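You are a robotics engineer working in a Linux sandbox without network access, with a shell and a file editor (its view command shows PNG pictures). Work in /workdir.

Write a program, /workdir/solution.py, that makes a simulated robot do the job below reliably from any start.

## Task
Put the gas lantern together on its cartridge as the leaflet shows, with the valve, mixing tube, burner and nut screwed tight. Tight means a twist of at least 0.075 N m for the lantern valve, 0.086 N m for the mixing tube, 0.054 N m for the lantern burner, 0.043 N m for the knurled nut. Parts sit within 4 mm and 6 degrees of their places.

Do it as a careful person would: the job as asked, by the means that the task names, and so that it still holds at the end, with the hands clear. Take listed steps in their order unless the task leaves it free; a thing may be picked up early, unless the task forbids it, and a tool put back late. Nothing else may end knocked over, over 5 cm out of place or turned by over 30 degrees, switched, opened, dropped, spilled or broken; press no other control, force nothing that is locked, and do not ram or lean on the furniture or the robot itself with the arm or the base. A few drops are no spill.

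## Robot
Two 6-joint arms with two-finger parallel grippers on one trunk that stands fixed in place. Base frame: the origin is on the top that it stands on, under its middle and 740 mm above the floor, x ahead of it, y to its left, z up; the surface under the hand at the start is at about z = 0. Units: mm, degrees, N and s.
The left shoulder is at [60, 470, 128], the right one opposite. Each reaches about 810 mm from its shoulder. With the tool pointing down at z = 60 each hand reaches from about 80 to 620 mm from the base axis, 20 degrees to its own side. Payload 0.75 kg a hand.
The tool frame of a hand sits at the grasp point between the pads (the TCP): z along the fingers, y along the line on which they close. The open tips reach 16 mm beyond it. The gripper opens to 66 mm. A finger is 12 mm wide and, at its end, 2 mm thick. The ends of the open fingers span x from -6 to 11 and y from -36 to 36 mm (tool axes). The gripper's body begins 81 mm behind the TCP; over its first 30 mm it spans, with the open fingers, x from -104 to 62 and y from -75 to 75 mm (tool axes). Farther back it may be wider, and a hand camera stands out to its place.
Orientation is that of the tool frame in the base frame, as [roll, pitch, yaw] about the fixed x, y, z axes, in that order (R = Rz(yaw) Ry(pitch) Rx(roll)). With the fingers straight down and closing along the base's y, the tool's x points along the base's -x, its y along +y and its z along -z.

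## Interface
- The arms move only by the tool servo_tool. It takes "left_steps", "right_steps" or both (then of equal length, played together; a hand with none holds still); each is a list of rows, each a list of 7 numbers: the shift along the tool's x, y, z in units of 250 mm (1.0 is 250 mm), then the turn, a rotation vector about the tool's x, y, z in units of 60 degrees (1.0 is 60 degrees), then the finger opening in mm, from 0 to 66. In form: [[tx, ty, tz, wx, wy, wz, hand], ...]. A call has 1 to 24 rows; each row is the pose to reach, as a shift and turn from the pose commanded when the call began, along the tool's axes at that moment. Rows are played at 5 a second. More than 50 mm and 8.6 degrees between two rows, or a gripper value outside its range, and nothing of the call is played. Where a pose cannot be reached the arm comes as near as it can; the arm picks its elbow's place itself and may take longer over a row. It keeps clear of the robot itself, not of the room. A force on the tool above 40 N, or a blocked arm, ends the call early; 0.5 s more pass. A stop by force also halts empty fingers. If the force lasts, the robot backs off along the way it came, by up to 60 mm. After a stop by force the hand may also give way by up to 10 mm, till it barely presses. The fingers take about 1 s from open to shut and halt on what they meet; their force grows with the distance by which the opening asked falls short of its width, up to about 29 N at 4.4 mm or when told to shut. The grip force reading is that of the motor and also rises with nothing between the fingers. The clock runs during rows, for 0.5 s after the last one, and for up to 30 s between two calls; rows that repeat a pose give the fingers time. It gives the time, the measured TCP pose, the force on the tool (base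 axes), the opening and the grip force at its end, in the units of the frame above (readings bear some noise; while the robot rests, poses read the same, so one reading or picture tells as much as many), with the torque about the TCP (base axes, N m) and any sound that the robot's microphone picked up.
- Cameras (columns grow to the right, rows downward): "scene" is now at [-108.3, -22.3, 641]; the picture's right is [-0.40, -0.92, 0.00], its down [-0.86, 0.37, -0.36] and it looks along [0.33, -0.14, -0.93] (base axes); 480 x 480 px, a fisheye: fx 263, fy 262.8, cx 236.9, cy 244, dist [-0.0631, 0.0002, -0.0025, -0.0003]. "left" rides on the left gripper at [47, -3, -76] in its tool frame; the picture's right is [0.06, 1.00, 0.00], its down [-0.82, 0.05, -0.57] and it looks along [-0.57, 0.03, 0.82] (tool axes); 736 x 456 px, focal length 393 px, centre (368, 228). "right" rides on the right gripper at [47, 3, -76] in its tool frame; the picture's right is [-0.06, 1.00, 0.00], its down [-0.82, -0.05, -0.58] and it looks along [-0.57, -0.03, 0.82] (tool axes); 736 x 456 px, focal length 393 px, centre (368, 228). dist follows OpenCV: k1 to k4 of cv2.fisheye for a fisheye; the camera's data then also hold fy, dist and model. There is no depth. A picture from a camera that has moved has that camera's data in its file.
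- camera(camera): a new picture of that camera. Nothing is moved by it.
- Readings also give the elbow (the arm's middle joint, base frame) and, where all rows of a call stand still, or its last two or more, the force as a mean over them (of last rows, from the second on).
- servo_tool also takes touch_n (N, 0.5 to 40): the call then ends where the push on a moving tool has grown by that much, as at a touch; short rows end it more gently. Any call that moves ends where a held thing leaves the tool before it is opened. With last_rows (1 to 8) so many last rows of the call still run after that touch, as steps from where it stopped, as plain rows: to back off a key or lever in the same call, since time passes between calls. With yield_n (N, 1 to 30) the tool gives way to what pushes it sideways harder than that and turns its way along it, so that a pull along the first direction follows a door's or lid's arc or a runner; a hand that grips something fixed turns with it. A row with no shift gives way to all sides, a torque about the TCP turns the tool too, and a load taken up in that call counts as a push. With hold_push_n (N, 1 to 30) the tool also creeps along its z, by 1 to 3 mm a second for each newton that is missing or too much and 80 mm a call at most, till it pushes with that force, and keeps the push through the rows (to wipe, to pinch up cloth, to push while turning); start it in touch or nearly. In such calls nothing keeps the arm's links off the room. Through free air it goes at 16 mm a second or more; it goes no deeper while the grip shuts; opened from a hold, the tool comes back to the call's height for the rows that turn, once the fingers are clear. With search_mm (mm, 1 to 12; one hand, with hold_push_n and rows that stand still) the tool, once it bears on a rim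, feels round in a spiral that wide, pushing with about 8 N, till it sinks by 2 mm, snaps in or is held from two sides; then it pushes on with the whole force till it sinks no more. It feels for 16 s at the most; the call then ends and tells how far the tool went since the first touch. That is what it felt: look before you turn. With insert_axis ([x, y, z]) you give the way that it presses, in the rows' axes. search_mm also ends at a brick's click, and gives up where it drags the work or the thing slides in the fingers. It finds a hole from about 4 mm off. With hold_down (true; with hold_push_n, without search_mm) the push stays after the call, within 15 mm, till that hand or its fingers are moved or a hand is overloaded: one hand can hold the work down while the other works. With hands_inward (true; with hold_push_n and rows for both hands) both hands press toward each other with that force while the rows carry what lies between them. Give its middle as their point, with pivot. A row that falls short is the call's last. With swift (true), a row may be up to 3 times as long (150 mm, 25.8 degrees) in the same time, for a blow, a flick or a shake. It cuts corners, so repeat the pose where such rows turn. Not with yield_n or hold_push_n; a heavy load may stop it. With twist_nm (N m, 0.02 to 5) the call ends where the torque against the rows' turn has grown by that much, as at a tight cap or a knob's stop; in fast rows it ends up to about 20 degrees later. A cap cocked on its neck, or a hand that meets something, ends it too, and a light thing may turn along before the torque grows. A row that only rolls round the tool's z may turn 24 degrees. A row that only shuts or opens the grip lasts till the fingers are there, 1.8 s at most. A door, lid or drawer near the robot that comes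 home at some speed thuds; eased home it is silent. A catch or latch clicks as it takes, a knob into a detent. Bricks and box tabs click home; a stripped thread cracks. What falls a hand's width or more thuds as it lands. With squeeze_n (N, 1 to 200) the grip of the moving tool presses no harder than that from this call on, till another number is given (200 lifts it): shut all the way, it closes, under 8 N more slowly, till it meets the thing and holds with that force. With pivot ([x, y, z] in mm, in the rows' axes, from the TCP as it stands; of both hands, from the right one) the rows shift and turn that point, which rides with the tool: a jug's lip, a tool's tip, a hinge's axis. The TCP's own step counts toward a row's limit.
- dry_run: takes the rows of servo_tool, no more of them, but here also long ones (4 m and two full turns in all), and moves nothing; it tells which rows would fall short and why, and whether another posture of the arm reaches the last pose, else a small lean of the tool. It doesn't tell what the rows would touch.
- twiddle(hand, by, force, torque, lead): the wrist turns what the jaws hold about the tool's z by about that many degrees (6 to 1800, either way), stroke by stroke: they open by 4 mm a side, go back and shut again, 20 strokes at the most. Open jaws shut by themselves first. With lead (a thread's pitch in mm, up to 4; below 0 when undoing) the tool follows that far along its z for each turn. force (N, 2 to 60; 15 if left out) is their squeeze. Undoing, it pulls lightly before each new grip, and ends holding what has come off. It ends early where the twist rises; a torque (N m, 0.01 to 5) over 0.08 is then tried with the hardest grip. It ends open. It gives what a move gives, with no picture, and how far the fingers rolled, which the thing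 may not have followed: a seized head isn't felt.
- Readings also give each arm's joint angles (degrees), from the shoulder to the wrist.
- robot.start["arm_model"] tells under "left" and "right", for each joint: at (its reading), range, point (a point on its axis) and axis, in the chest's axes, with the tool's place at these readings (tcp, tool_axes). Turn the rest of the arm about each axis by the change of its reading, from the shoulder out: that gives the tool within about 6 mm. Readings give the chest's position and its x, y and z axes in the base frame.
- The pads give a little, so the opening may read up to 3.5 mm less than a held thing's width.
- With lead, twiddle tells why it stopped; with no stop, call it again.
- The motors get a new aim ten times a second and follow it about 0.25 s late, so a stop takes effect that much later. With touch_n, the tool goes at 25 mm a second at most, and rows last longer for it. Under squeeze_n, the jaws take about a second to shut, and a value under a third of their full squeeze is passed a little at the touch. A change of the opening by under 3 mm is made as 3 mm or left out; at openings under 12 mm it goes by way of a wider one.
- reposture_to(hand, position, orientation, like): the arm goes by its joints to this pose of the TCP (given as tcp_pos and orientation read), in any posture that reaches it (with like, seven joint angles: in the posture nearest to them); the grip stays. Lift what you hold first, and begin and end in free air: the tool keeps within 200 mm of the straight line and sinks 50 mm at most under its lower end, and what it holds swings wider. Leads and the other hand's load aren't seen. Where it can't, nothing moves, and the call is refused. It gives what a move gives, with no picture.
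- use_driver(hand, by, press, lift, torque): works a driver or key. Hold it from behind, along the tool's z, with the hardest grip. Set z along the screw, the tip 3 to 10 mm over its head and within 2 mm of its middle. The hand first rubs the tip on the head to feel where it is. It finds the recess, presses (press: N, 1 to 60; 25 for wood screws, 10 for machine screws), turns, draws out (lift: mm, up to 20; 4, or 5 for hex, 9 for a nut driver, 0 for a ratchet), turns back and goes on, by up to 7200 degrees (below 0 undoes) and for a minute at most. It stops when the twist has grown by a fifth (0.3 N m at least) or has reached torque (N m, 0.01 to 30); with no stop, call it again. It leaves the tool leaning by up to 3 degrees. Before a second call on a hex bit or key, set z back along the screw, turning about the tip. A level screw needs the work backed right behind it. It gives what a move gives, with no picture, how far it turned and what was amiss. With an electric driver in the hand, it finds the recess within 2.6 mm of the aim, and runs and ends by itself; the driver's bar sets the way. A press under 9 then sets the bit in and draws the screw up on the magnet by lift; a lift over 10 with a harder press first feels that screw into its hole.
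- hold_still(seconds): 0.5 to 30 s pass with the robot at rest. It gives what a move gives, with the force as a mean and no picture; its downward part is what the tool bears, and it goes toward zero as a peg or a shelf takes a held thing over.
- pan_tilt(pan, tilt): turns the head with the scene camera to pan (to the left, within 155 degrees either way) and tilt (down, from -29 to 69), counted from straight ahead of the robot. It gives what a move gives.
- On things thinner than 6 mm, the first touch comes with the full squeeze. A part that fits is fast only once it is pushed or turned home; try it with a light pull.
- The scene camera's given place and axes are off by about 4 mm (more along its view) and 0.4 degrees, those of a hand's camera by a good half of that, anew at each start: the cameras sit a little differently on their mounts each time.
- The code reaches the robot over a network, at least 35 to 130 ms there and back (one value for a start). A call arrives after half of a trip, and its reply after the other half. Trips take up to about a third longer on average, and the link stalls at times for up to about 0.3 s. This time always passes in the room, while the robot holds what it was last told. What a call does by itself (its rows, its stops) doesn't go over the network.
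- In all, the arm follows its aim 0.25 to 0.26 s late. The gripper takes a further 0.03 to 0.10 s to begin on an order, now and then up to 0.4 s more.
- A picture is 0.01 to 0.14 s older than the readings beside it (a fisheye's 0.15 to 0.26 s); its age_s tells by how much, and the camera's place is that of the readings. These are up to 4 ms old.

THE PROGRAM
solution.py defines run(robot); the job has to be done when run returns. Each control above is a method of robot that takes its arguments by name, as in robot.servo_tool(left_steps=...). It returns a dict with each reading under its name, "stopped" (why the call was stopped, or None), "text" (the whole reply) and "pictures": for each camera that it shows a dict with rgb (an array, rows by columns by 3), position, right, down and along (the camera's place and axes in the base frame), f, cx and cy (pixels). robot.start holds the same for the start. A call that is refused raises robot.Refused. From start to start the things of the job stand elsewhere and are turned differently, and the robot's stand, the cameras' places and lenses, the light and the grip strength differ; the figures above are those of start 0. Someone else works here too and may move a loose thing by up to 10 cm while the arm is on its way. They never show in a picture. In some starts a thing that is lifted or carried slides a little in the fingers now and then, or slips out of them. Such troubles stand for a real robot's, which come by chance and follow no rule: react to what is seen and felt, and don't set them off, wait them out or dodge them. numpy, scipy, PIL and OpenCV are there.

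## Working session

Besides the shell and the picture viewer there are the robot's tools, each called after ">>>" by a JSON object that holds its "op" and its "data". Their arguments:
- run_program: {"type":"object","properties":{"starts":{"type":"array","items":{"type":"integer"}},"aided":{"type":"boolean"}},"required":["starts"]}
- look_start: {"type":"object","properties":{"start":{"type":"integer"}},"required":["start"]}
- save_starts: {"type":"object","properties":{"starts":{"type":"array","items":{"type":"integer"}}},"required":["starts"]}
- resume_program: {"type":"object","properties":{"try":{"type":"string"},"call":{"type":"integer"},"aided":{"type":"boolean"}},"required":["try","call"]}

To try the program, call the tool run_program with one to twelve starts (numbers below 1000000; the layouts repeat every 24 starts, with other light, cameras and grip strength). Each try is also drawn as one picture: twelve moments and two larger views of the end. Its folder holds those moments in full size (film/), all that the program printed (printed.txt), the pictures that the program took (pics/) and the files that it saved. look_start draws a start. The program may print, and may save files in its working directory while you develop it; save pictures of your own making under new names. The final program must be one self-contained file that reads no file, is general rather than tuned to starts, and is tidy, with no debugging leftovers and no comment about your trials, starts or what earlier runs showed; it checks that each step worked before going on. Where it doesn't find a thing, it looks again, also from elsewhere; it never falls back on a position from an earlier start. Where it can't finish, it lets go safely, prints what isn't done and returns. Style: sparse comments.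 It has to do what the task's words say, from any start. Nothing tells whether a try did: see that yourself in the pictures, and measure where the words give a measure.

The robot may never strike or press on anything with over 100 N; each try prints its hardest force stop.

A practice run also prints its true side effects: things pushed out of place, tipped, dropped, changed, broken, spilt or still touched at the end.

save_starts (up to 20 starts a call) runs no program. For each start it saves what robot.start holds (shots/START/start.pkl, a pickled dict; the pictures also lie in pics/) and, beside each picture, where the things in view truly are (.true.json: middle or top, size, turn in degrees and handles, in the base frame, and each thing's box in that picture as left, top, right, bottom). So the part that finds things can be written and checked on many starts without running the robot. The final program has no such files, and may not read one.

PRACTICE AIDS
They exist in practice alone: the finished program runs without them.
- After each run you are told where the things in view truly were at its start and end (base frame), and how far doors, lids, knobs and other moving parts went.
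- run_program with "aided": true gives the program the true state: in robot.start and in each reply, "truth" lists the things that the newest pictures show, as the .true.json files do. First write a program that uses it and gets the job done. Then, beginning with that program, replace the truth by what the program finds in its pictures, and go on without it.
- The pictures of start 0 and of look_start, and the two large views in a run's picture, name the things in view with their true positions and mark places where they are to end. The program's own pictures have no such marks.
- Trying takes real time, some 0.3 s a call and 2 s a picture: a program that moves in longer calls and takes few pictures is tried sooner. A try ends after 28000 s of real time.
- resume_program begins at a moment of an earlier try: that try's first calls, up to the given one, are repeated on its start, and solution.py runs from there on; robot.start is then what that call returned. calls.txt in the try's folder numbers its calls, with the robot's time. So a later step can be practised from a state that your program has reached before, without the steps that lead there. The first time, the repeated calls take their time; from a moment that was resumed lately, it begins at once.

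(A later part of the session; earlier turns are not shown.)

```bash
cd /workdir; cat dev/vis0.py; cat dev/vis1.py; cat dev/shapes.py
```

```text
import numpy as np, cv2
from scipy.spatial.transform import Rotation as Rot

def rotv(v): return cv2.Rodrigues(np.asarray(v,float))[0]

class Shape:
    """Body of revolution: closed anticlockwise (r, z) outlines; marks are extra circles (r, z, nr, nz)."""
    def __init__(s, outlines, marks=(), soft=25., clear=()):
        V=[];S=[];O=[]
        for k,o in enumerate(list(outlines)+list(clear)):
            o=np.array(o,float); d=np.roll(o,-1,0)-o
            n=np.c_[d[:,1],-d[:,0]]/np.linalg.norm(d,axis=1)[:,None]
            for i in range(len(o)):
                if o[i,0]>0:
                    sharp=n[i]@n[i-1]<np.cos(np.radians(soft))
                    V.append([*o[i],*n[i-1],*n[i],sharp])
                if o[i,0]>0 or o[i,0]+d[i,0]>0:
                    S.append([*o[i],*d[i],*n[i]]); O.append(k<len(outlines))
        for r,z,nr,nz in marks: V.append([r,z,nr,nz,nr,nz,1])
        s.V=np.array(V); s.S=np.array(S); s.solid=s.S[np.array(O,bool)]
    def hidden(s,P,c):
        if not len(s.solid): return np.zeros(len(P),bool)
        D=c-P; r1,z1,dr,dz=(s.solid[:,i][None] for i in range(4))
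        dz=np.where(np.abs(dz)<1e-3,1e-3,dz); k=dr/dz
        a0=r1+k*(P[:,2:]-z1); a1=k*D[:,2:]
        A=(D[:,:2]**2).sum(1)[:,None]-a1**2; B=(P[:,:2]*D[:,:2]).sum(1)[:,None]-a0*a1; C=(P[:,:2]**2).sum(1)[:,None]-a0**2
        disc=B*B-A*C; root=np.sqrt(np.maximum(disc,0)); hit=np.zeros(len(P),bool)
        for sg in (1,-1):
            t=(-B+sg*root)/np.where(np.abs(A)<1e-9,1e-9,A); u=(P[:,2:]+t*D[:,2:]-z1)/dz
            hit|=((disc>0)&(t>0)&(t<1)&(u>=0)&(u<=1)).any(1)
        return hit
    def spec(s,c,step):
        """visible edge samples as (kind, index, parameter)"""
        out=[]
        for i,v in enumerate(s.V):
            n=max(10,int(2*np.pi*v[0]/step)); th=(np.arange(n)+.37*i)*2*np.pi/n
            e=c[0]*np.cos(th)+c[1]*np.sin(th)-v[0]
            f0=e*v[2]+(c[2]-v[1])*v[3]>0; f1=e*v[4]+(c[2]-v[1])*v[5]>0
            ok=(f0|f1) if v[6] else f0!=f1
            out+=[(0,i,t) for t in th[ok]]
        rho=np.hypot(c[0],c[1])
        for i,g in enumerate(s.S):
            if abs(g[4])<1e-3: continue
            if abs((g[0]-g[5]*(c[2]-g[1])/g[4])/rho)>=1 or g[4]<0: continue
            n=int(np.hypot(g[2],g[3])/step+.5)
            for sg in (1,-1): out+=[(sg,i,(k+.5)/n) for k in range(n)]
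        sp=np.array(out); P,T,N=s.points(sp,c)
        return sp[~s.hidden(P+.15*N,c)]
    def points(s,sp,c):
        k=sp[:,0]; i=sp[:,1].astype(int); u=sp[:,2]; ring=k==0
        v=s.V[np.where(ring,i,0)]; g=s.S[np.where(ring,0,i)]
        rho=np.hypot(c[0],c[1]); nr=np.where(np.abs(g[:,4])<1e-3,1,g[:,4])
        th=np.where(ring,u,np.arctan2(c[1],c[0])+k*np.arccos(np.clip((g[:,0]-g[:,5]*(c[2]-g[:,1])/nr)/rho,-1,1)))
        r=np.where(ring,v[:,0],g[:,0]+u*g[:,2]); z=np.where(ring,v[:,1],g[:,1]+u*g[:,3])
        co,si=np.cos(th),np.sin(th)
        P=np.c_[r*co,r*si,z]
        T=np.where(ring[:,None],np.c_[-si,co,0*z],np.c_[g[:,2]*co,g[:,2]*si,g[:,3]])
        n=np.where(ring[:,None],v[:,2:4]+v[:,4:6],g[:,4:6]); n=n/np.maximum(np.linalg.norm(n,axis=1),1e-6)[:,None]
        return P,T/np.linalg.norm(T,axis=1)[:,None],np.c_[n[:,0]*co,n[:,0]*si,n[:,1]]

class View:
    def __init__(s,pic):
        s.rgb=pic['rgb']; s.f=pic['f']; s.c=np.array([pic['cx'],pic['cy']],float)
        s.p=np.array(pic['position'],float); R=np.stack([pic['right'],pic['down'],pic['along']],1)
        s.R=Rot.from_matrix(R).as_matrix()
        s.img=cv2.GaussianBlur(np.sqrt(s.rgb.astype(np.float32)+8)*20,(0,0),0.7)
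        s.h,s.w=s.rgb.shape[:2]
    def proj(s,X): return X[...,:2]/X[...,2:]*s.f+s.c-0.5
    def edge(s,X,T):
        u=s.proj(X); t=T[:,:2]*X[:,2:]-X[:,:2]*T[:,2:]; t/=np.maximum(np.linalg.norm(t,axis=1),1e-9)[:,None]
        return u,np.c_[t[:,1],-t[:,0]]
    def profile(s,u,n,reach,st=.5):
        d=np.arange(-reach-st,reach+1.5*st,st); t=np.c_[-n[:,1],n[:,0]]; acc=0
        for k in (-1.5,0,1.5):
            g=(u[:,None]+d[None,:,None]*n[:,None]+k*t[:,None]).astype(np.float32)
            acc=acc+cv2.remap(s.img,g[...,0],g[...,1],cv2.INTER_LINEAR,borderMode=cv2.BORDER_REPLICATE)
        G=np.linalg.norm(acc[:,2:]-acc[:,:-2],axis=2)/(3*2*st*1.73)
        return d[1:-1],G
    def inside(s,u,m=3): return (u[:,0]>m)&(u[:,1]>m)&(u[:,0]<s.w-1-m)&(u[:,1]<s.h-1-m)
    def match(s,u,n,reach,floor=1.2):
        d,G=s.profile(u,n,reach)
        pk=np.zeros_like(G); mid=G[:,1:-1]
        pk[:,1:-1]=np.where((mid>=G[:,:-2])&(mid>G[:,2:]),mid,0)
        j=np.argmax(pk/(pk+4)*np.exp(-.5*(d/(.6*reach))**2),1).clip(1,len(d)-2); i=np.arange(len(u))
        a,b,c=G[i,j-1],G[i,j],G[i,j+1]
        off=d[j]+.5*np.clip(.5*(a-c)/np.minimum(a-2*b+c,-1e-6),-.5,.5)
        return off,pk[i,j]

def overlay(v,items,path=None,crop=None,scale=3):
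    im=cv2.resize(np.clip(v.rgb.astype(float)*1.4,0,255).astype(np.uint8),None,fx=scale,fy=scale,interpolation=cv2.INTER_CUBIC)
    U=[]
    for sh,R,t in items:
        c=-R.T@t; sp=sh.spec(c,np.linalg.norm(t)/v.f*3); P,T,_=sh.points(sp,c); u=v.proj(P@R.T+t); U.append(u)
        for x in (u+.5)*scale-.5: cv2.circle(im,(int(x[0]*8),int(x[1]*8)),8,(255,0,255),-1,cv2.LINE_AA,3)
    if crop:
        U=np.vstack(U); lo=np.maximum(U.min(0)-12,0); hi=np.minimum(U.max(0)+12,[v.w,v.h]); lo=(lo*scale).astype(int); hi=(hi*scale).astype(int)
        im=im[lo[1]:hi[1],lo[0]:hi[0]]
    if path: cv2.imwrite(path,im[...,::-1])
    return im
def montage(ims,path,H=450,W=1800):
    rows=[[]];x=0
    for im in ims:
        if im.size==0: continue
        k=H/im.shape[0]; im=cv2.resize(im,None,fx=k,fy=k,interpolation=cv2.INTER_AREA)[:H,:W]
        if x+im.shape[1]>W: rows.append([]);x=0
        rows[-1].append(im); x+=im.shape[1]
    out=np.zeros((H*len(rows),W,3),np.uint8)
    for r,row in enumerate(rows):
        x=0
        for im in row: out[r*H:r*H+im.shape[0],x:x+im.shape[1]]=im; x+=im.shape[1]
    out=out[:,:max(sum(i.shape[1] for i in row) for row in rows)]
    cv2.imwrite(path,out[...,::-1])
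def loadpic(base):
    import json
    p=json.load(open(base+'.json')); p['rgb']=cv2.imread(base+'.png')[...,::-1].copy(); return p
import numpy as np, cv2
from scipy.spatial.transform import Rotation as Rot
from vis0 import Shape, overlay, montage, loadpic
from kin0 import *

class Prism:
    """Convex solids given as stacks of (radius, z) sections with n corners."""
    def __init__(s, bodies):
        E=[]; s.planes=[]
        for n,a0,secs in bodies:
            a=np.radians(a0)+np.arange(n)*2*np.pi/n
            V=[np.c_[r*np.cos(a),r*np.sin(a),np.full(n,z)] for r,z in secs]
            F=[]
            for lo,hi in zip(V,V[1:]):
                N=np.cross(np.roll(lo,-1,0)-lo,hi-lo); F.append(N/np.linalg.norm(N,axis=1)[:,None])
            up=np.tile([0,0,1.],(n,1)); Fs=[-up]+F+[up]
            for k,v in enumerate(V):
                for i in range(n): E.append([v[i],v[(i+1)%n],Fs[k][i],Fs[k+1][i]])
            for k in range(len(F)):
                for i in range(n): E.append([V[k][i],V[k+1][i],F[k][i-1],F[k][i]])
            N=np.vstack(F+[up[:1],-up[:1]]); P=np.vstack(V[:-1]+[V[-1][:1],V[0][:1]])
            s.planes.append((N,(N*P).sum(1)))
        s.E=np.array(E); s.V=np.c_[np.hypot(s.E[:,0,0],s.E[:,0,1]),s.E[:,0,2]]
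    def hidden(s,P,c):
        hit=np.zeros(len(P),bool)
        for N,d in s.planes:
            a=(c-P)@N.T; b=d-P@N.T; t=b/np.where(np.abs(a)<1e-9,1e-9,a)
            hit|=np.maximum(np.where(a<0,t,0).max(1),0)<np.minimum(np.where(a>=0,t,1).min(1),1)
        return hit
    def spec(s,c,step):
        out=[]
        for i,(a,b,n0,n1) in enumerate(s.E):
            if max((c-a)@n0,(c-a)@n1)>0:
                n=int(np.linalg.norm(b-a)/step); out+=[(0,i,(k+1)/(n+1)) for k in range(n)]
        sp=np.array(out); P,T,N=s.points(sp,c)
        return sp[~s.hidden(P+.15*N,c)]
    def points(s,sp,c):
        e=s.E[sp[:,1].astype(int)]; T=e[:,1]-e[:,0]
        return e[:,0]+sp[:,2:]*T,T/np.linalg.norm(T,axis=1)[:,None],e[:,2]+e[:,3]

class Wire:
    def __init__(s,segs): s.E=np.array(segs,float)
    def hidden(s,P,c): return np.zeros(len(P),bool)
    def spec(s,c,step):
        out=[]
        for i,(a,b) in enumerate(s.E):
            n=int(np.linalg.norm(b-a)/step); out+=[(0,i,(k+1)/(n+1)) for k in range(n)]
        return np.array(out)
    def points(s,sp,c):
        e=s.E[sp[:,1].astype(int)]; T=e[:,1]-e[:,0]
        return e[:,0]+sp[:,2:]*T,T/np.linalg.norm(T,axis=1)[:,None],0*T

class View:
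    def __init__(s,pic):
        s.rgb=pic['rgb']; s.f=pic['f']; s.c=np.array([pic['cx'],pic['cy']],float)
        s.p=np.array(pic['position'],float); R=np.stack([pic['right'],pic['down'],pic['along']],1)
        s.R=Rot.from_matrix(R).as_matrix()
        s.img=cv2.GaussianBlur(s.rgb.astype(np.float32),(0,0),0.7)
        s.h,s.w=s.rgb.shape[:2]
    def proj(s,X): return X[...,:2]/np.maximum(X[...,2:],1)*s.f+s.c-0.5
    def edge(s,X,T):
        u=s.proj(X); t=T[:,:2]*X[:,2:]-X[:,:2]*T[:,2:]; t/=np.maximum(np.linalg.norm(t,axis=1),1e-9)[:,None]
        return u,np.c_[t[:,1],-t[:,0]]
    def profile(s,u,n,reach,st=.5):
        d=np.arange(-reach-st,reach+1.5*st,st); t=np.c_[-n[:,1],n[:,0]]; acc=0
        for k in (-1.5,0,1.5):
            g=(u[:,None]+d[None,:,None]*n[:,None]+k*t[:,None]).astype(np.float32)
            acc=acc+cv2.remap(s.img,g[...,0],g[...,1],cv2.INTER_LINEAR,borderMode=cv2.BORDER_REPLICATE)
        G=np.linalg.norm(acc[:,2:]-acc[:,:-2],axis=2)/(3*2*st*1.73)
        return d[1:-1],G*np.sqrt(120/(acc.mean((1,2))/3+15))[:,None]
    def inside(s,u,m=3): return (u[:,0]>m)&(u[:,1]>m)&(u[:,0]<s.w-1-m)&(u[:,1]<s.h-1-m)
    def match(s,u,n,reach):
        d,G=s.profile(u,n,reach)
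        pk=np.zeros_like(G); mid=G[:,1:-1]
        pk[:,1:-1]=np.where((mid>=G[:,:-2])&(mid>G[:,2:]),mid,0)
        j=np.argmax(pk/(pk+6)*np.exp(-.5*(d/(.6*reach))**2),1).clip(1,len(d)-2); i=np.arange(len(u))
        a,b,c=G[i,j-1],G[i,j],G[i,j+1]
        off=d[j]+.5*np.clip(.5*(a-c)/np.minimum(a-2*b+c,-1e-6),-.5,.5)
        return off,pk[i,j]
from vis1 import *
def ring(r,z,w): return [(r+w*np.cos(a),z+w*np.sin(a)) for a in np.arange(8)*np.pi/4]
G={
'globe seat':(dict(R=42,H=15,ri=40,fl=2.7,a=33,b=31.5,h=9,hole=8.57),lambda g:Shape([[(g['hole'],0),(g['R'],0),(g['R'],g['H']),(g['ri'],g['H']),(g['ri'],g['fl']),(g['a'],g['fl']),(g['a'],g['h']),(g['b'],g['h']),(g['b'],g['fl']),(g['hole'],g['fl'])]])),
'lantern valve':(dict(R=16,H=44,b=15.3,h0=28.9,r0=15.1,h=30.1,n=7.9,hole=4.2,t=7.4,z=43.1),lambda g:Shape([[(0,0),(g['b'],0),(g['R'],1),(g['R'],g['h0']),(g['r0'],g['h']),(g['n'],g['h']),(g['n'],g['z']),(g['t'],g['H']),(g['hole'],g['H']),(g['hole'],20),(0,20)]],soft=30)),
'mesh mantle':(dict(R=14,H=30,b=9.5,z1=5.2,z2=23.7,t=9.95,hole=3.57),lambda g:Shape([[(g['hole'],0),(g['b'],0),(g['R'],g['z1']),(g['R'],g['z2']),(g['t'],g['H']),(g['hole'],g['H'])]],soft=30)),
'lantern burner':(dict(R=12,H=94,h0=17,r0=11,h=18,r=3,t=1.9,z=92,m=84),lambda g:Shape([[(0,0),(g['R'],0),(g['R'],g['h0']),(g['r0'],g['h']),(g['r'],g['h']),(g['r'],g['z']),(g['t'],g['H']),(0,g['H'])]],marks=[(g['r'],g['m'],1,0)],soft=35)),
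'mixing tube':(dict(R=14,H=55,h=23,r1=12.3,h1=27,h2=30,n=7,h3=46,s=4.8,t=3.9,z=52.8),lambda g:Shape([[(0,0),(g['R'],0),(g['R'],g['h']),(g['r1'],g['h1']),(g['n'],g['h2']),(g['n'],g['h3']),(g['s'],g['h3']),(g['s'],g['z']),(g['t'],g['H']),(0,g['H'])]],soft=28)),
'gas cartridge':(dict(R=54.5,H=95,br=56,fr=57.4,fh=11.6,f1=4,z1=56,r2=49.5,z2=67.1,r3=36.0,z3=76.7,z4=82,ro=17.3,ri=11.9,zr=85.7,s=4.8,t=3.9,z=92.7),lambda g:Shape([[(0,0),(g['br'],0),(g['br'],g['f1']),(g['fr'],g['f1']),(g['fr'],g['fh']),(g['R'],g['fh']),(g['R'],g['z1']),(g['r2'],g['z2']),(g['r3'],g['z3']),(g['ro'],g['z4']),(g['ro'],g['zr']),(g['s'],g['zr']),(g['s'],g['z']),(g['t'],g['H']),(0,g['H'])]],marks=[(g['ri'],g['zr'],0,1)],soft=40)),
'lantern hood':(dict(R=47,H=25,e=1.5,r=18,z=13,z2=23,t=16,hole=3.55),lambda g:Shape([[(g['hole'],0),(g['R'],0),(g['R'],g['e']),(g['r'],g['z']),(g['r'],g['z2']),(g['t'],g['H']),(g['hole'],g['H'])]])),
'knurled nut':(dict(R=13,H=20,h=13.4,r1=10.5,h1=17,t=5.5),lambda g:Shape([[(0,0),(g['R'],0),(g['R'],g['h']),(g['r1'],g['h1']),(g['t'],g['H']-.4),(0,g['H'])]],marks=[(g['R'],g['h'],1,.5)],soft=60)),
'heat shield':(dict(R=33,H=14,e=1.8,r=11.1,z=3.5,z2=13,t=10.1,hole=3.6),lambda g:Shape([[(g['hole'],0),(g['R'],0),(g['R'],g['e']),(g['r'],g['z']),(g['r'],g['z2']),(g['t'],g['H']),(g['hole'],g['H'])]])),
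'wire guard':(dict(r=36.5,w=1.5,m=36,z0=1.5,z1=70.5),lambda g:Shape([ring(g['r'],z,g['w']) for z in (g['z0'],g['m'],g['z1'])],soft=100)),
'glass globe':(dict(R=30,H=100,ri=27.6),lambda g:Shape([],clear=[[(g['ri'],0),(g['R'],0),(g['R'],g['H']),(g['ri'],g['H'])]])),
'jet holder':(dict(R=31.11,h=12,j=6.5,z=22,t=4.5,H=25,a=0),lambda g:Prism([(4,45,[(g['R'],0),(g['R'],g['h'])]),(6,g['a'],[(g['j'],g['h']),(g['j'],g['z']),(g['t'],g['H'])])])),
'finger':(dict(xa=7.5,ya=0,xb=-3,yb=0,za=16,xd=-25,yd=6.3,xe=7.5,ye=1.5,xc=16.5,yc=15,zc=-22),None),
}
def finger(g,w):
    S=[]
    for s in (1,-1):
        f=lambda x,y,z:(x,s*(y+w/2),z)
        S+=[(f(g['xa'],g['ya'],g['za']),f(g['xb'],g['yb'],g['za'])),(f(g['xb'],g['yb'],g['za']),f(g['xd'],g['yd'],-45)),(f(g['xe'],g['ye'],15),f(g['xc'],g['yc'],g['zc']))]
    return Wire(S)
```

```bash
cd /workdir; cat dev/ba.py; cat dev/geo.py; cat dev/e5.py; cat dev/bav.py
```

```text
import pickle,sys,os,json,numpy as np,cv2
sys.path.insert(0,'dev')
from shapes import *
np.set_printoptions(suppress=True,precision=2,linewidth=220)
MOUNT={'left':(np.array([47.2,-2.6,-76.1]),rotv(np.radians([-28.08,-26.48,83.65]))),'right':(np.array([47.0,2.8,-77.0]),rotv(np.radians([-26.88,-28.55,90.22])))}
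def skew(v): return np.array([[0,-v[2],v[1]],[v[2],0,-v[0]],[-v[1],v[0],0]])
def fingermask(w,side,mount,shape=(456,736)):
    pm,Rm=mount; m=np.zeros(shape,np.uint8)
    for s in (1,-1):
        P=np.array([(7.5,0,16.5),(-3,0,16.5),(-27,6.5,-48),(-27,60,-48),(30,60,-48),(29,18,-45),(19.5,20,-36),(7.5,1.5,16.5)],float); P[:,1]=s*(P[:,1]+w/2)
        X=(P-pm)@Rm; u=X[:,:2]/X[:,2:]*392.8+[367.5,227.5]; cv2.fillPoly(m,[u.round().astype(np.int32)],1)
    return cv2.dilate(m,np.ones((13,13),np.uint8))
NK=6+6+6+3
def campose(ch,side,q,x):
    L=ch.levers(q)@[.4,.4,1]/500
    p,R,P,A=ch.fk(q+np.radians(x[:6]+x[6:12]*L)); pm,Rm=mountof(side,x)
    return p+R@pm+x[18:21],R@Rm
def mountof(side,x):
    pm,Rm=MOUNT[side]; return pm+x[15:18],rotv(np.radians(x[12:15]))@Rm
def load():
    pics=[]; runs={}
    for run in ('007_start21','007_start0','007_start5','008_start0'):
        D=pickle.load(open(f'runs/{run}/log.pkl','rb')); key=run[4:]
        if key not in runs: runs[key]=dict(ch={s:Chain(D['model'][s]) for s in MOUNT},x={s:np.zeros(NK) for s in MOUNT},pos={n:np.array([*t['centre'][:2],np.radians(t['yaw'])]) for n,t in D['truth'].items() if n in G})
        for i,l in enumerate(D['log']):
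            if l['tag'] in('rep','rot') and i%4: continue
            side=l['side']; r=l['read']; ch=runs[key]['ch'][side]
            q=ch.refine(np.radians(r[side+'_joint angles'])[IDX],np.array(r[side+'_tcp_pos']),rpy(r[side+'_orientation']))
            pics.append(dict(run=key,src=run,i=i,side=side,q=q,pic=l['pic'],w=r[side+'_gripper_width'],tag=l['tag'],f=np.array(r[side+'_ft_force']),skip=['glass globe'] if run=='008_start0' and i>=39 else []))
    return runs,pics
def partpose(pos): return rotv([0,0,pos[2]]),np.r_[pos[:2],0]
def rows(v,X,n):
    g=np.c_[n,-(n*X[:,:2]).sum(1)/X[:,2]]*v.f/X[:,2:]
    return g
def corr(v,sh,R,t,reach,mask,others=()):
    c=-R.T@t; sp=sh.spec(c,np.linalg.norm(t)/v.f*4)
    if len(sp)<10: return None
    P,T,_=sh.points(sp,c); X=P@R.T+t; u,n=v.edge(X,T@R.T); ok=v.inside(u)&(X[:,2]>20)
    if mask is not None:
        ui=np.clip(u.round().astype(int),0,[v.w-1,v.h-1]); ok&=mask[ui[:,1],ui[:,0]]==0
    for sh2,R2,t2 in others:
        if ok.any(): ok[ok]=~sh2.hidden((X[ok]-t2)@R2,-R2.T@t2)
    if ok.sum()<15: return None
    sp,u,n=sp[ok],u[ok],n[ok]; off,g=v.match(u,n,reach); k=g>1.5
    if k.sum()<12: return None
    return sp[k],(u+off[:,None]*n)[k],n[k],(g/(g+6))[k],np.mean((g>1.5)&(np.abs(off)<1))
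def resid(v,sh,R,t,C):
    sp,m,n=C[:3]; P,_,_=sh.points(sp,-R.T@t); X=P@R.T+t; return ((v.proj(X)-m)*n).sum(1),X
def step(runs,pics,geo,reach,freegeo,sig,names,save=None):
    idx={};N=0
    def add(k,n):
        nonlocal N; idx[k]=np.arange(N,N+n); N+=n
    for rk,r in runs.items():
        for s in MOUNT: add((rk,s),NK)
        for n in r['pos']: add((rk,n),3)
    for n in G: add(n,len(geo[n]))
    for i in range(len(pics)): add(i,6)
    H=np.zeros((N,N)); b=np.zeros(N)
    def acc(ii,J,r,w):
        H[np.ix_(ii,ii)]+=J.T@(J*w[:,None]); b[ii]-=J.T@(w*r)
    sh={n:G[n][1](geo[n]) for n in G if n!='finger'}
    shd={n:[G[n][1]({**geo[n],k:geo[n][k]+.02}) for k in geo[n]] for n in sh} if freegeo else None
    stat={}; E=[]
    for i,p in enumerate(pics):
        r=runs[p['run']]; side=p['side']; x=r['x'][side]; ch=r['ch'][side]; v=View(p['pic'])
        pk,Rk=campose(ch,side,p['q'],x)
        if 'p' not in p: p['p'],p['R']=pk,Rk
        e=np.r_[p['p']-pk,logr(p['R']@Rk.T)]; Jk=np.zeros((6,NK))
        for j in range(NK):
            x2=x.copy(); x2[j]+=.01; p2,R2=campose(ch,side,p['q'],x2); Jk[:,j]=np.r_[p2-pk,logr(R2@Rk.T)]/.01
        acc(np.r_[idx[i],idx[p['run'],side]],np.c_[np.eye(6),-Jk],e,1/np.r_[[sig[0]]*3,[np.radians(sig[1])]*3]**2); E.append(np.r_[e[:3],np.degrees(e[3:])]); p['e']=E[-1]
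        mount=mountof(side,x); mask=fingermask(p['w'],side,mount); Rc,pc=p['R'],p['p']; items=[]
        for n in r['pos']:
            if n in p['skip']: continue
            Rw,tw=partpose(r['pos'][n]); R,t=Rc.T@Rw,Rc.T@(tw-pc); mid=t+R[:,2]*sh[n].V[:,1].max()/2
            if mid[2]>40 and np.linalg.norm(mid)<420 and v.inside(v.proj(mid[None]),-60)[0]: items.append((n,R,t))
        p['items']=items
        for n,R,t in items:
            if n not in names: continue
            C=corr(v,sh[n],R,t,reach,mask,[(sh[m],R2,t2) for m,R2,t2 in items if m!=n and np.linalg.norm(t2)<np.linalg.norm(t)+40])
            if C is None: continue
            res,X=resid(v,sh[n],R,t,C); g=rows(v,X,C[2])@Rc.T; Xw=X@Rc.T
            J=np.c_[-g,-np.cross(Xw,g),g[:,:2],np.cross(Xw+pc-np.r_[r['pos'][n][:2],0],g)[:,2]*(n=='jet holder')]; ii=np.r_[idx[i],idx[p['run'],n]]
            if freegeo:
                J=np.c_[J,np.array([(resid(v,s2,R,t,C)[0]-res)/.02 for s2 in shd[n]]).T]; ii=np.r_[ii,idx[n]]
            acc(ii,J,res,C[3]/(1+(res/(reach/5))**2)/1.**2); stat.setdefault(n,[]).append([np.median(np.abs(res)),C[4]])
        pm,Rm=mount; R,t=Rm.T,-Rm.T@pm; F=finger(geo['finger'],p['w']); C=corr(v,F,R,t,max(reach,3),None)
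        if C is not None and (p['w']>15):
            res,X=resid(v,F,R,t,C); g=rows(v,X,C[2])@Rm.T; Xw=X@Rm.T
            J=np.c_[-np.cross(Xw,g)*np.radians(1),-g,np.array([(resid(v,finger({**geo['finger'],k:geo['finger'][k]+.02},p['w']),R,t,C)[0]-res)/.02 for k in geo['finger']]).T]
            acc(np.r_[idx[p['run'],side][12:18],idx['finger']],J,res,C[3]/(1+(res/(reach/4))**2)*(.03 if p['w']>60 else .5)); stat.setdefault('finger',[]).append([np.median(np.abs(res)),C[4]])
    for rk,r in runs.items():
        for s in MOUNT: acc(idx[rk,s],np.eye(NK),r['x'][s],1/np.r_[[2]*6,[3]*6,[.3]*3,[2]*3,[.3]*3]**2)
        r.setdefault('pos0',{n:v.copy() for n,v in r['pos'].items()})
        for n in r['pos']: acc(idx[rk,n],np.eye(3),r['pos'][n]-r['pos0'][n],1/np.array([.3,.3,.02])**2)
    for n in G:
        acc(idx[n],np.eye(len(geo[n])),np.array([geo[n][k]-G[n][0][k] for k in geo[n]]),np.array([1e6 if (not freegeo and n!='finger') or k=='za' else 1/.3**2 if k=='H' else 1/1.5**2 for k in geo[n]]))
    d=np.linalg.solve(H,b)
    for rk,r in runs.items():
        for s in MOUNT: r['x'][s]+=d[idx[rk,s]]
        for n in r['pos']: r['pos'][n]+=d[idx[rk,n]]
    for n in G:
        for k,j in zip(geo[n],idx[n]): geo[n][k]+=d[j]
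    for i,p in enumerate(pics): p['p']=p['p']+d[idx[i][:3]]; p['R']=rotv(d[idx[i][3:]])@p['R']
    print('reach',reach,'kin resid',np.std(E,0),{n.split()[-1]:np.median(s,0).round(2).tolist() for n,s in stat.items()},flush=True)
def report(runs,geo):
    for rk,r in runs.items():
        for s in MOUNT: x=r['x'][s]; print(rk,s,'off',x[:6],'sag',x[6:12],'cam',x[12:18],'base',x[18:])
    for n in G: print(n,{k:round(float(v),2) for k,v in geo[n].items()})
def save(runs,pics,geo,f): pickle.dump((runs,[{k:v for k,v in p.items() if k!='pic'} for p in pics],geo),open(f,'wb'))
def restore(f):
    _,pics=load(); runs,P,geo=pickle.load(open(f,'rb'))
    for p,q in zip(pics,P): p.update(q)
    return runs,pics,geo
if __name__=='__main__':
    runs,pics=load(); geo={n:dict(G[n][0]) for n in G}
    from scipy.optimize import least_squares
    for rk,r in runs.items():
        C=pickle.load(open(f'runs/007_{rk}/cart.pkl','rb'))
        for side in MOUNT:
            obs=[(p['q'],C[p['i']]) for p in pics if p['src']=='007_'+rk and p['side']==side and C[p['i']][2]>.55]
            def f(x):
                out=[]
                for q,(R,t,_) in obs:
                    pc,Rc=campose(r['ch'][side],side,q,x); out+=[np.degrees(Rc@R[:,2])[:2]/.3,(Rc@(t+R[:,2]*86)+pc-[178,0,86])/[.5,.5,1.5]]
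                return np.r_[np.concatenate(out),x/np.r_[[2]*6,[1]*6,[.3]*3,[2]*3,[.3]*3]]
            r['x'][side]=least_squares(f,np.zeros(NK),loss='soft_l1').x
    easy=['gas cartridge','lantern valve','globe seat','lantern hood','jet holder','mixing tube','knurled nut']
    for reach in (12,10,8,6,5): step(runs,pics,geo,reach,False,(.3,.08),easy)
    for reach in (5,4,3): step(runs,pics,geo,reach,False,(.5,.15),list(G))
    for reach in (3,3,2.5,2.5): step(runs,pics,geo,reach,True,(.5,.15),list(G))
    report(runs,geo); save(runs,pics,geo,'dev/ba.pkl')
import pickle,sys,json,numpy as np,cv2,glob
sys.path.insert(0,'dev')
from vis0 import *
from scipy.optimize import least_squares
np.set_printoptions(suppress=True,precision=2,linewidth=200)
G={
'globe seat':(dict(ri=39.5,fl=2.5,a=33,b=31.5,h=8,hole=8.7),lambda g:Shape([[(g['hole'],0),(42,0),(42,15),(g['ri'],15),(g['ri'],g['fl']),(g['a'],g['fl']),(g['a'],g['h']),(g['b'],g['h']),(g['b'],g['fl']),(g['hole'],g['fl'])]])),
'lantern valve':(dict(b=15.5,h0=28.5,r0=15,h=30,n=8,hole=4.3,ch=.7,cz=.8),lambda g:Shape([[(0,0),(g['b'],0),(16,1),(16,g['h0']),(g['r0'],g['h']),(g['n'],g['h']),(g['n'],44-g['cz']),(g['n']-g['ch'],44),(g['hole'],44),(g['hole'],20),(0,20)]],soft=30)),
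'mesh mantle':(dict(b=10,z1=5,z2=24,t=10,hole=3.6),lambda g:Shape([[(g['hole'],0),(g['b'],0),(14,g['z1']),(14,g['z2']),(g['t'],30),(g['hole'],30)]],soft=40)),
'lantern burner':(dict(h=19,r=3,t=2.2,z=92.5),lambda g:Shape([[(0,0),(12,0),(12,g['h']),(g['r'],g['h']),(g['r'],g['z']),(g['t'],94),(0,94)]])),
'mixing tube':(dict(h=26,h2=30,n=7,h3=45,s=5,t=4,z=53.5),lambda g:Shape([[(0,0),(14,0),(14,g['h']),(g['n'],g['h2']),(g['n'],g['h3']),(g['s'],g['h3']),(g['s'],g['z']),(g['t'],55),(0,55)]])),
'gas cartridge':(dict(R=54.6,fr=57.5,fh=11.3,f0=2,z1=56,r2=49.5,z2=67,r3=36,z3=76.7,z4=82,ro=17.3,ri=11.9,zr=85.6,s=4.8,t=4,z=93.4),lambda g:Shape([[(0,g['f0']),(g['fr'],g['f0']),(g['fr'],g['fh']),(g['R'],g['fh']),(g['R'],g['z1']),(g['r2'],g['z2']),(g['r3'],g['z3']),(g['ro'],g['z4']),(g['ro'],g['zr']),(g['s'],g['zr']),(g['s'],g['z']),(g['t'],95),(0,95)]],marks=[(g['ri'],g['zr'],0,1)],soft=40)),
'lantern hood':(dict(e=1.5,r=18,z=14,z2=23,t=15.5,hole=3.6),lambda g:Shape([[(g['hole'],0),(47,0),(47,g['e']),(g['r'],g['z']),(g['r'],g['z2']),(g['t'],25),(g['hole'],25)]])),
'knurled nut':(dict(h=15,t=9),lambda g:Shape([[(0,0),(13,0),(13,g['h']),(g['t'],20),(0,20)]],soft=60)),
'heat shield':(dict(e=1.2,r=11,z=3,z2=13,t=10,hole=3.6),lambda g:Shape([[(g['hole'],0),(33,0),(33,g['e']),(g['r'],g['z']),(g['r'],g['z2']),(g['t'],14),(g['hole'],14)]])),
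'wire guard':(dict(w=1.5,m=36,z0=1.5),lambda g:Shape([[(38-g['w']+g['w']*np.cos(a),z+g['w']*np.sin(a)) for a in np.arange(8)*np.pi/4] for z in (g['z0'],g['m'],72-g['w'])],soft=100)),
'glass globe':(dict(ri=27.5),lambda g:Shape([],clear=[[(g['ri'],0),(30,0),(30,100),(g['ri'],100)]])),
}
def fmask(v,u):
    if hasattr(v,'k'):
        ui=np.clip(u.round().astype(int),0,[v.w-1,v.h-1]); return v.k[ui[:,1],ui[:,0]]==0
    m=(v.rgb.max(2)<45).astype(np.uint8); n,lab,st,_=cv2.connectedComponentsWithStats(m)
    k=np.zeros_like(m)
    for i in range(1,n):
        if st[i,4]>8000 and (st[i,0]==0 or st[i,0]+st[i,2]==v.w): k[lab==i]=1
    k=v.k=cv2.dilate(k,np.ones((9,9))); ui=np.clip(u.round().astype(int),0,[v.w-1,v.h-1])
    return k[ui[:,1],ui[:,0]]==0
def coarse(v,sh,R,t,rng=45):
  if not hasattr(v,'E'):
    gx=cv2.Sobel(cv2.GaussianBlur(v.img,(0,0),1),-1,1,0)/8; gy=cv2.Sobel(cv2.GaussianBlur(v.img,(0,0),1),-1,0,1)/8
    E=v.E=[]
    for a in np.arange(8)*np.pi/8:
        e=np.linalg.norm(gx*np.cos(a)+gy*np.sin(a),axis=2); o=np.linalg.norm(-gx*np.sin(a)+gy*np.cos(a),axis=2); e=np.maximum(e-o*.7,0); E.append(np.pad(e/(e+4),200).astype(np.float32))
  if 1:
    E=v.E; best=(-1,)
    for k in np.arange(.88,1.13,.03):
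        tt=t*k; c=-R.T@tt; sp=sh.spec(c,np.linalg.norm(t)/v.f*4); P,T,_=sh.points(sp,c); u,n=v.edge(P@R.T+tt,T@R.T); ok=v.inside(u,-100)
        b=(np.round(np.arctan2(n[:,1],n[:,0])/np.pi*8)%8).astype(int); S=0
        for (x,y),bb in zip(u[ok].round().astype(int)+200,b[ok]): S=S+E[bb][y-rng:y+rng+1,x-rng:x+rng+1]
        S=S/ok.sum(); j=np.unravel_index(np.argmax(S),S.shape)
        if S[j]>best[0]: best=(S[j],tt,np.array(j[::-1])-rng)
    s,tt,d=best; mid=tt+R[:,2]*sh.V[:,1].mean(); m2=mid+np.r_[d,0]*mid[2]/v.f
    Q=Rot.align_vectors([m2],[mid])[0].as_matrix()
    return Q@R,Q@tt,s
def corr(v,sh,R,t,reach):
    c=-R.T@t; sp=sh.spec(c,np.linalg.norm(t)/v.f*3); P,T,_=sh.points(sp,c); u,n=v.edge(P@R.T+t,T@R.T)
    off,g=v.match(u,n,reach); ok=v.inside(u)&(g>1.2)&fmask(v,u)
    return sp[ok],(u+off[:,None]*n)[ok],n[ok],(g/(g+4))[ok]
def resid(v,sh,R,t,C):
    sp,m,n,w=C; P,_,_=sh.points(sp,-R.T@t); return ((v.proj(P@R.T+t)-m)*n).sum(1)*np.sqrt(w)
def upd(R,t,x): return R@rotv(np.r_[x[:2]*.01,0]),t+x[2:5]
def quick(v,sh,R,t,reaches=(8,6,4,3,2.5),wt=15):
    R0=R
    for reach in reaches:
        C=corr(v,sh,R,t,reach)
        if len(C[0])<12: return R,t,0
        def f(x):
            R2,t2=upd(R,t,x); return np.r_[resid(v,sh,R2,t2,C),np.cross(R2[:,2],R0[:,2])*wt]
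        r=least_squares(f,np.zeros(5),loss='cauchy',f_scale=reach/5,max_nfev=4); R,t=upd(R,t,r.x)
    c=-R.T@t; sp=sh.spec(c,np.linalg.norm(t)/v.f*3); P,T,_=sh.points(sp,c); u,n=v.edge(P@R.T+t,T@R.T); ok=v.inside(u)&fmask(v,u)
    off,g=v.match(u,n,2.5)
    return R,t,np.mean((g/(g+3)*np.exp(-.5*(off/.6)**2))[ok]) if ok.sum()>10 else 0
def locate(v,sh,R,t):
    best=None; h=sh.V[:,1].max()/2
    for a,b in ((0,0),(4,0),(-4,0),(0,4),(0,-4)):
        R2=rotv(np.radians([a,b,0]))@R; t2=t+(R-R2)[:,2]*h
        R2,t2,_=coarse(v,sh,R2,t2); c=quick(v,sh,R2,t2)
        if best is None or c[2]>best[2]: best=c
    del v.E; return best
def fit(name,views,g0,mk,free=True):
    keys=list(g0); g=dict(g0); poses=[]
    for v,R,t in views: poses.append(locate(v,mk(g),R,t)[:2])
    P0=list(poses)
    for it,reach in enumerate((4,4,4,3,3,2.5,2.5)):
        sh=mk(g); Cs=[corr(v,sh,R,t,reach) for (v,_,_),(R,t) in zip(views,poses)]; nk=len(keys) if it>=0 and free else 0
        def f(x):
            gg=dict(g); gg.update({k:g[k]+x[i] for i,k in enumerate(keys[:nk])}); sh=mk(gg); out=[np.array([gg[k]-g0[k] for k in keys])*.3]
            for i,((v,_,_),(R,t),C) in enumerate(zip(views,poses,Cs)):
                R2,t2=upd(R,t,x[nk+5*i:nk+5*i+5]); out+=[resid(v,sh,R2,t2,C),np.cross(R2[:,2],P0[i][0][:,2])*25]
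            return np.concatenate(out)
        r=least_squares(f,np.zeros(nk+5*len(views)),loss='cauchy',f_scale=reach/5,max_nfev=6,diff_step=None)
        g.update({k:g[k]+r.x[i] for i,k in enumerate(keys[:nk])}); poses=[upd(R,t,r.x[nk+5*i:nk+5*i+5]) for i,(R,t) in enumerate(poses)]
    print(name,{k:round(float(x),2) for k,x in g.items()},'rms',np.median(np.abs(r.fun)).round(2))
    return g,poses
def allviews():
    D=pickle.load(open('runs/008_start0/log.pkl','rb')); V={}
    def add(name,pic,c):
        v=View(pic); V.setdefault(name,[]).append((v,v.R.T,v.R.T@(np.r_[c[:2],0]-v.p)))
    for i,l in enumerate(D['log']):
        if l['tag'] in G and i not in (3,7,44,19): add(l['tag'],l['pic'],D['truth'][l['tag']]['centre'])
    T=pickle.load(open('runs/007_start21/log.pkl','rb'))['truth']
    for name,fs in {'globe seat':['007_left','010_left'],'lantern valve':['017_left','019_left'],'mesh mantle':['035_left','038_left'],'lantern burner':['045_left','047_left'],'mixing tube':['054_left','056_left'],'gas cartridge':['061_left','063_left','066_left','092_right','028_left'],'lantern hood':['073_right','075_right'],'knurled nut':['083_right'],'heat shield':['090_right'],'wire guard':['099_right','102_right'],'glass globe':['109_right']}.items():
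        for f in fs: add(name,loadpic('runs/006_start21/pics/'+f),T[name]['centre'])
    for f in ('019_left','028_left'): add('lantern hood',loadpic('runs/006_start21/pics/'+f),T['lantern hood']['centre']) if 0 else None
    return V
if __name__=='__main__':
    V=allviews()
    for name in G:
        if len(sys.argv)>1 and name.split()[-1] not in sys.argv[1:]: continue
        g,poses=fit(name,V[name],*G[name])
        montage([overlay(v,[(G[name][1](g),R,t)],crop=True,scale=4) for (v,_,_),(R,t) in zip(V[name],poses)],'pics/g_%s.png'%name.split()[-1],H=420,W=1700)
LOG=[]
def snap(robot,a,tag):
    r=robot.camera(camera=a.side); p=r['pictures'][a.side]
    LOG.append(dict(tag=tag,side=a.side,pic=p,read={k:v for k,v in a.r.items() if k not in('pictures','truth','text')},cp=a.cp.copy(),cR=a.cR.copy()))
def run(robot):
    A={'left':Arm(robot,'left'),'right':Arm(robot,'right')}
    T={t['name']:t for t in robot.start['truth']}
    A['left'].go([300,300,260]); A['right'].go([250,-300,260])
    for side,names in (('left',['globe seat','lantern valve','jet holder','mesh mantle','lantern burner','mixing tube','gas cartridge']),('right',['lantern hood','knurled nut','heat shield','wire guard','glass globe'])):
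        a=A[side]; sh=np.array([60,470 if side=='left' else -470])
        for n in names:
            t=T[n]; c=np.array(t['centre']); top=t['foot_top_z'][1]
            if n=='jet holder': top=25
            d=c[:2]-sh; hd=np.degrees(np.arctan2(d[1],d[0])); u=d/np.linalg.norm(d)
            a.go([a.cp[0],a.cp[1],200],down(hd)); a.go([c[0],c[1],200],down(hd))
            big=max(t['size'])
            for tilt,up,back in ((0,40,15),(0,30,25+big*0.4),(15,12 if top>40 else 30,30+big*0.5),(15,-10 if top>60 else 15,60+big*0.6)):
                if np.linalg.norm(d)-back<(150 if tilt==0 else 200): tilt=0
                if np.linalg.norm(d)-back<130: continue
                p=np.r_[c[:2]-u*back,max(top+up,50 if tilt else 0)]
                if tilt: p[2]=max(p[2],75)
                a.go(p,down(hd,tilt),hold=1)
                snap(robot,a,n)
        a.go([a.cp[0],a.cp[1],220],down(hd)); a.go([300,300 if side=='left' else -300,260],down(0))
    for side in A:
        a=A[side]; a.go([330,0,130] if side=='left' else [60,-200,150],down(-90 if side=='left' else 90)) if False else None
        a.go([380,120,200] if side=='left' else [120,-220,200],down(0))
        for g in (66,50,35,20,10,0):
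            a.go(a.cp,g=g,hold=6); snap(robot,a,'finger%d'%g)
        a.go([300,300 if side=='left' else -300,260],g=66)
    pickle.dump(dict(log=LOG,truth=T,model=robot.start['arm_model']),open('log.pkl','wb'))
import sys; sys.path.insert(0,'dev')
from ba import *
runs,pics,geo=restore('dev/ba.pkl'); sh={n:G[n][1](geo[n]) for n in G if n!='finger'}
ims=[]
for i in map(int,sys.argv[1:]):
    p=pics[i]; v=View(p['pic']); im=overlay(v,[(sh[n],R,t) for n,R,t in p['items']],scale=2); cv2.putText(im,f"{i} {p['src']} {p['side']} {p['tag']}",(10,40),0,1.2,(255,255,0),2); ims.append(im)
montage(ims,'pics/a.png',H=560,W=1850)
```

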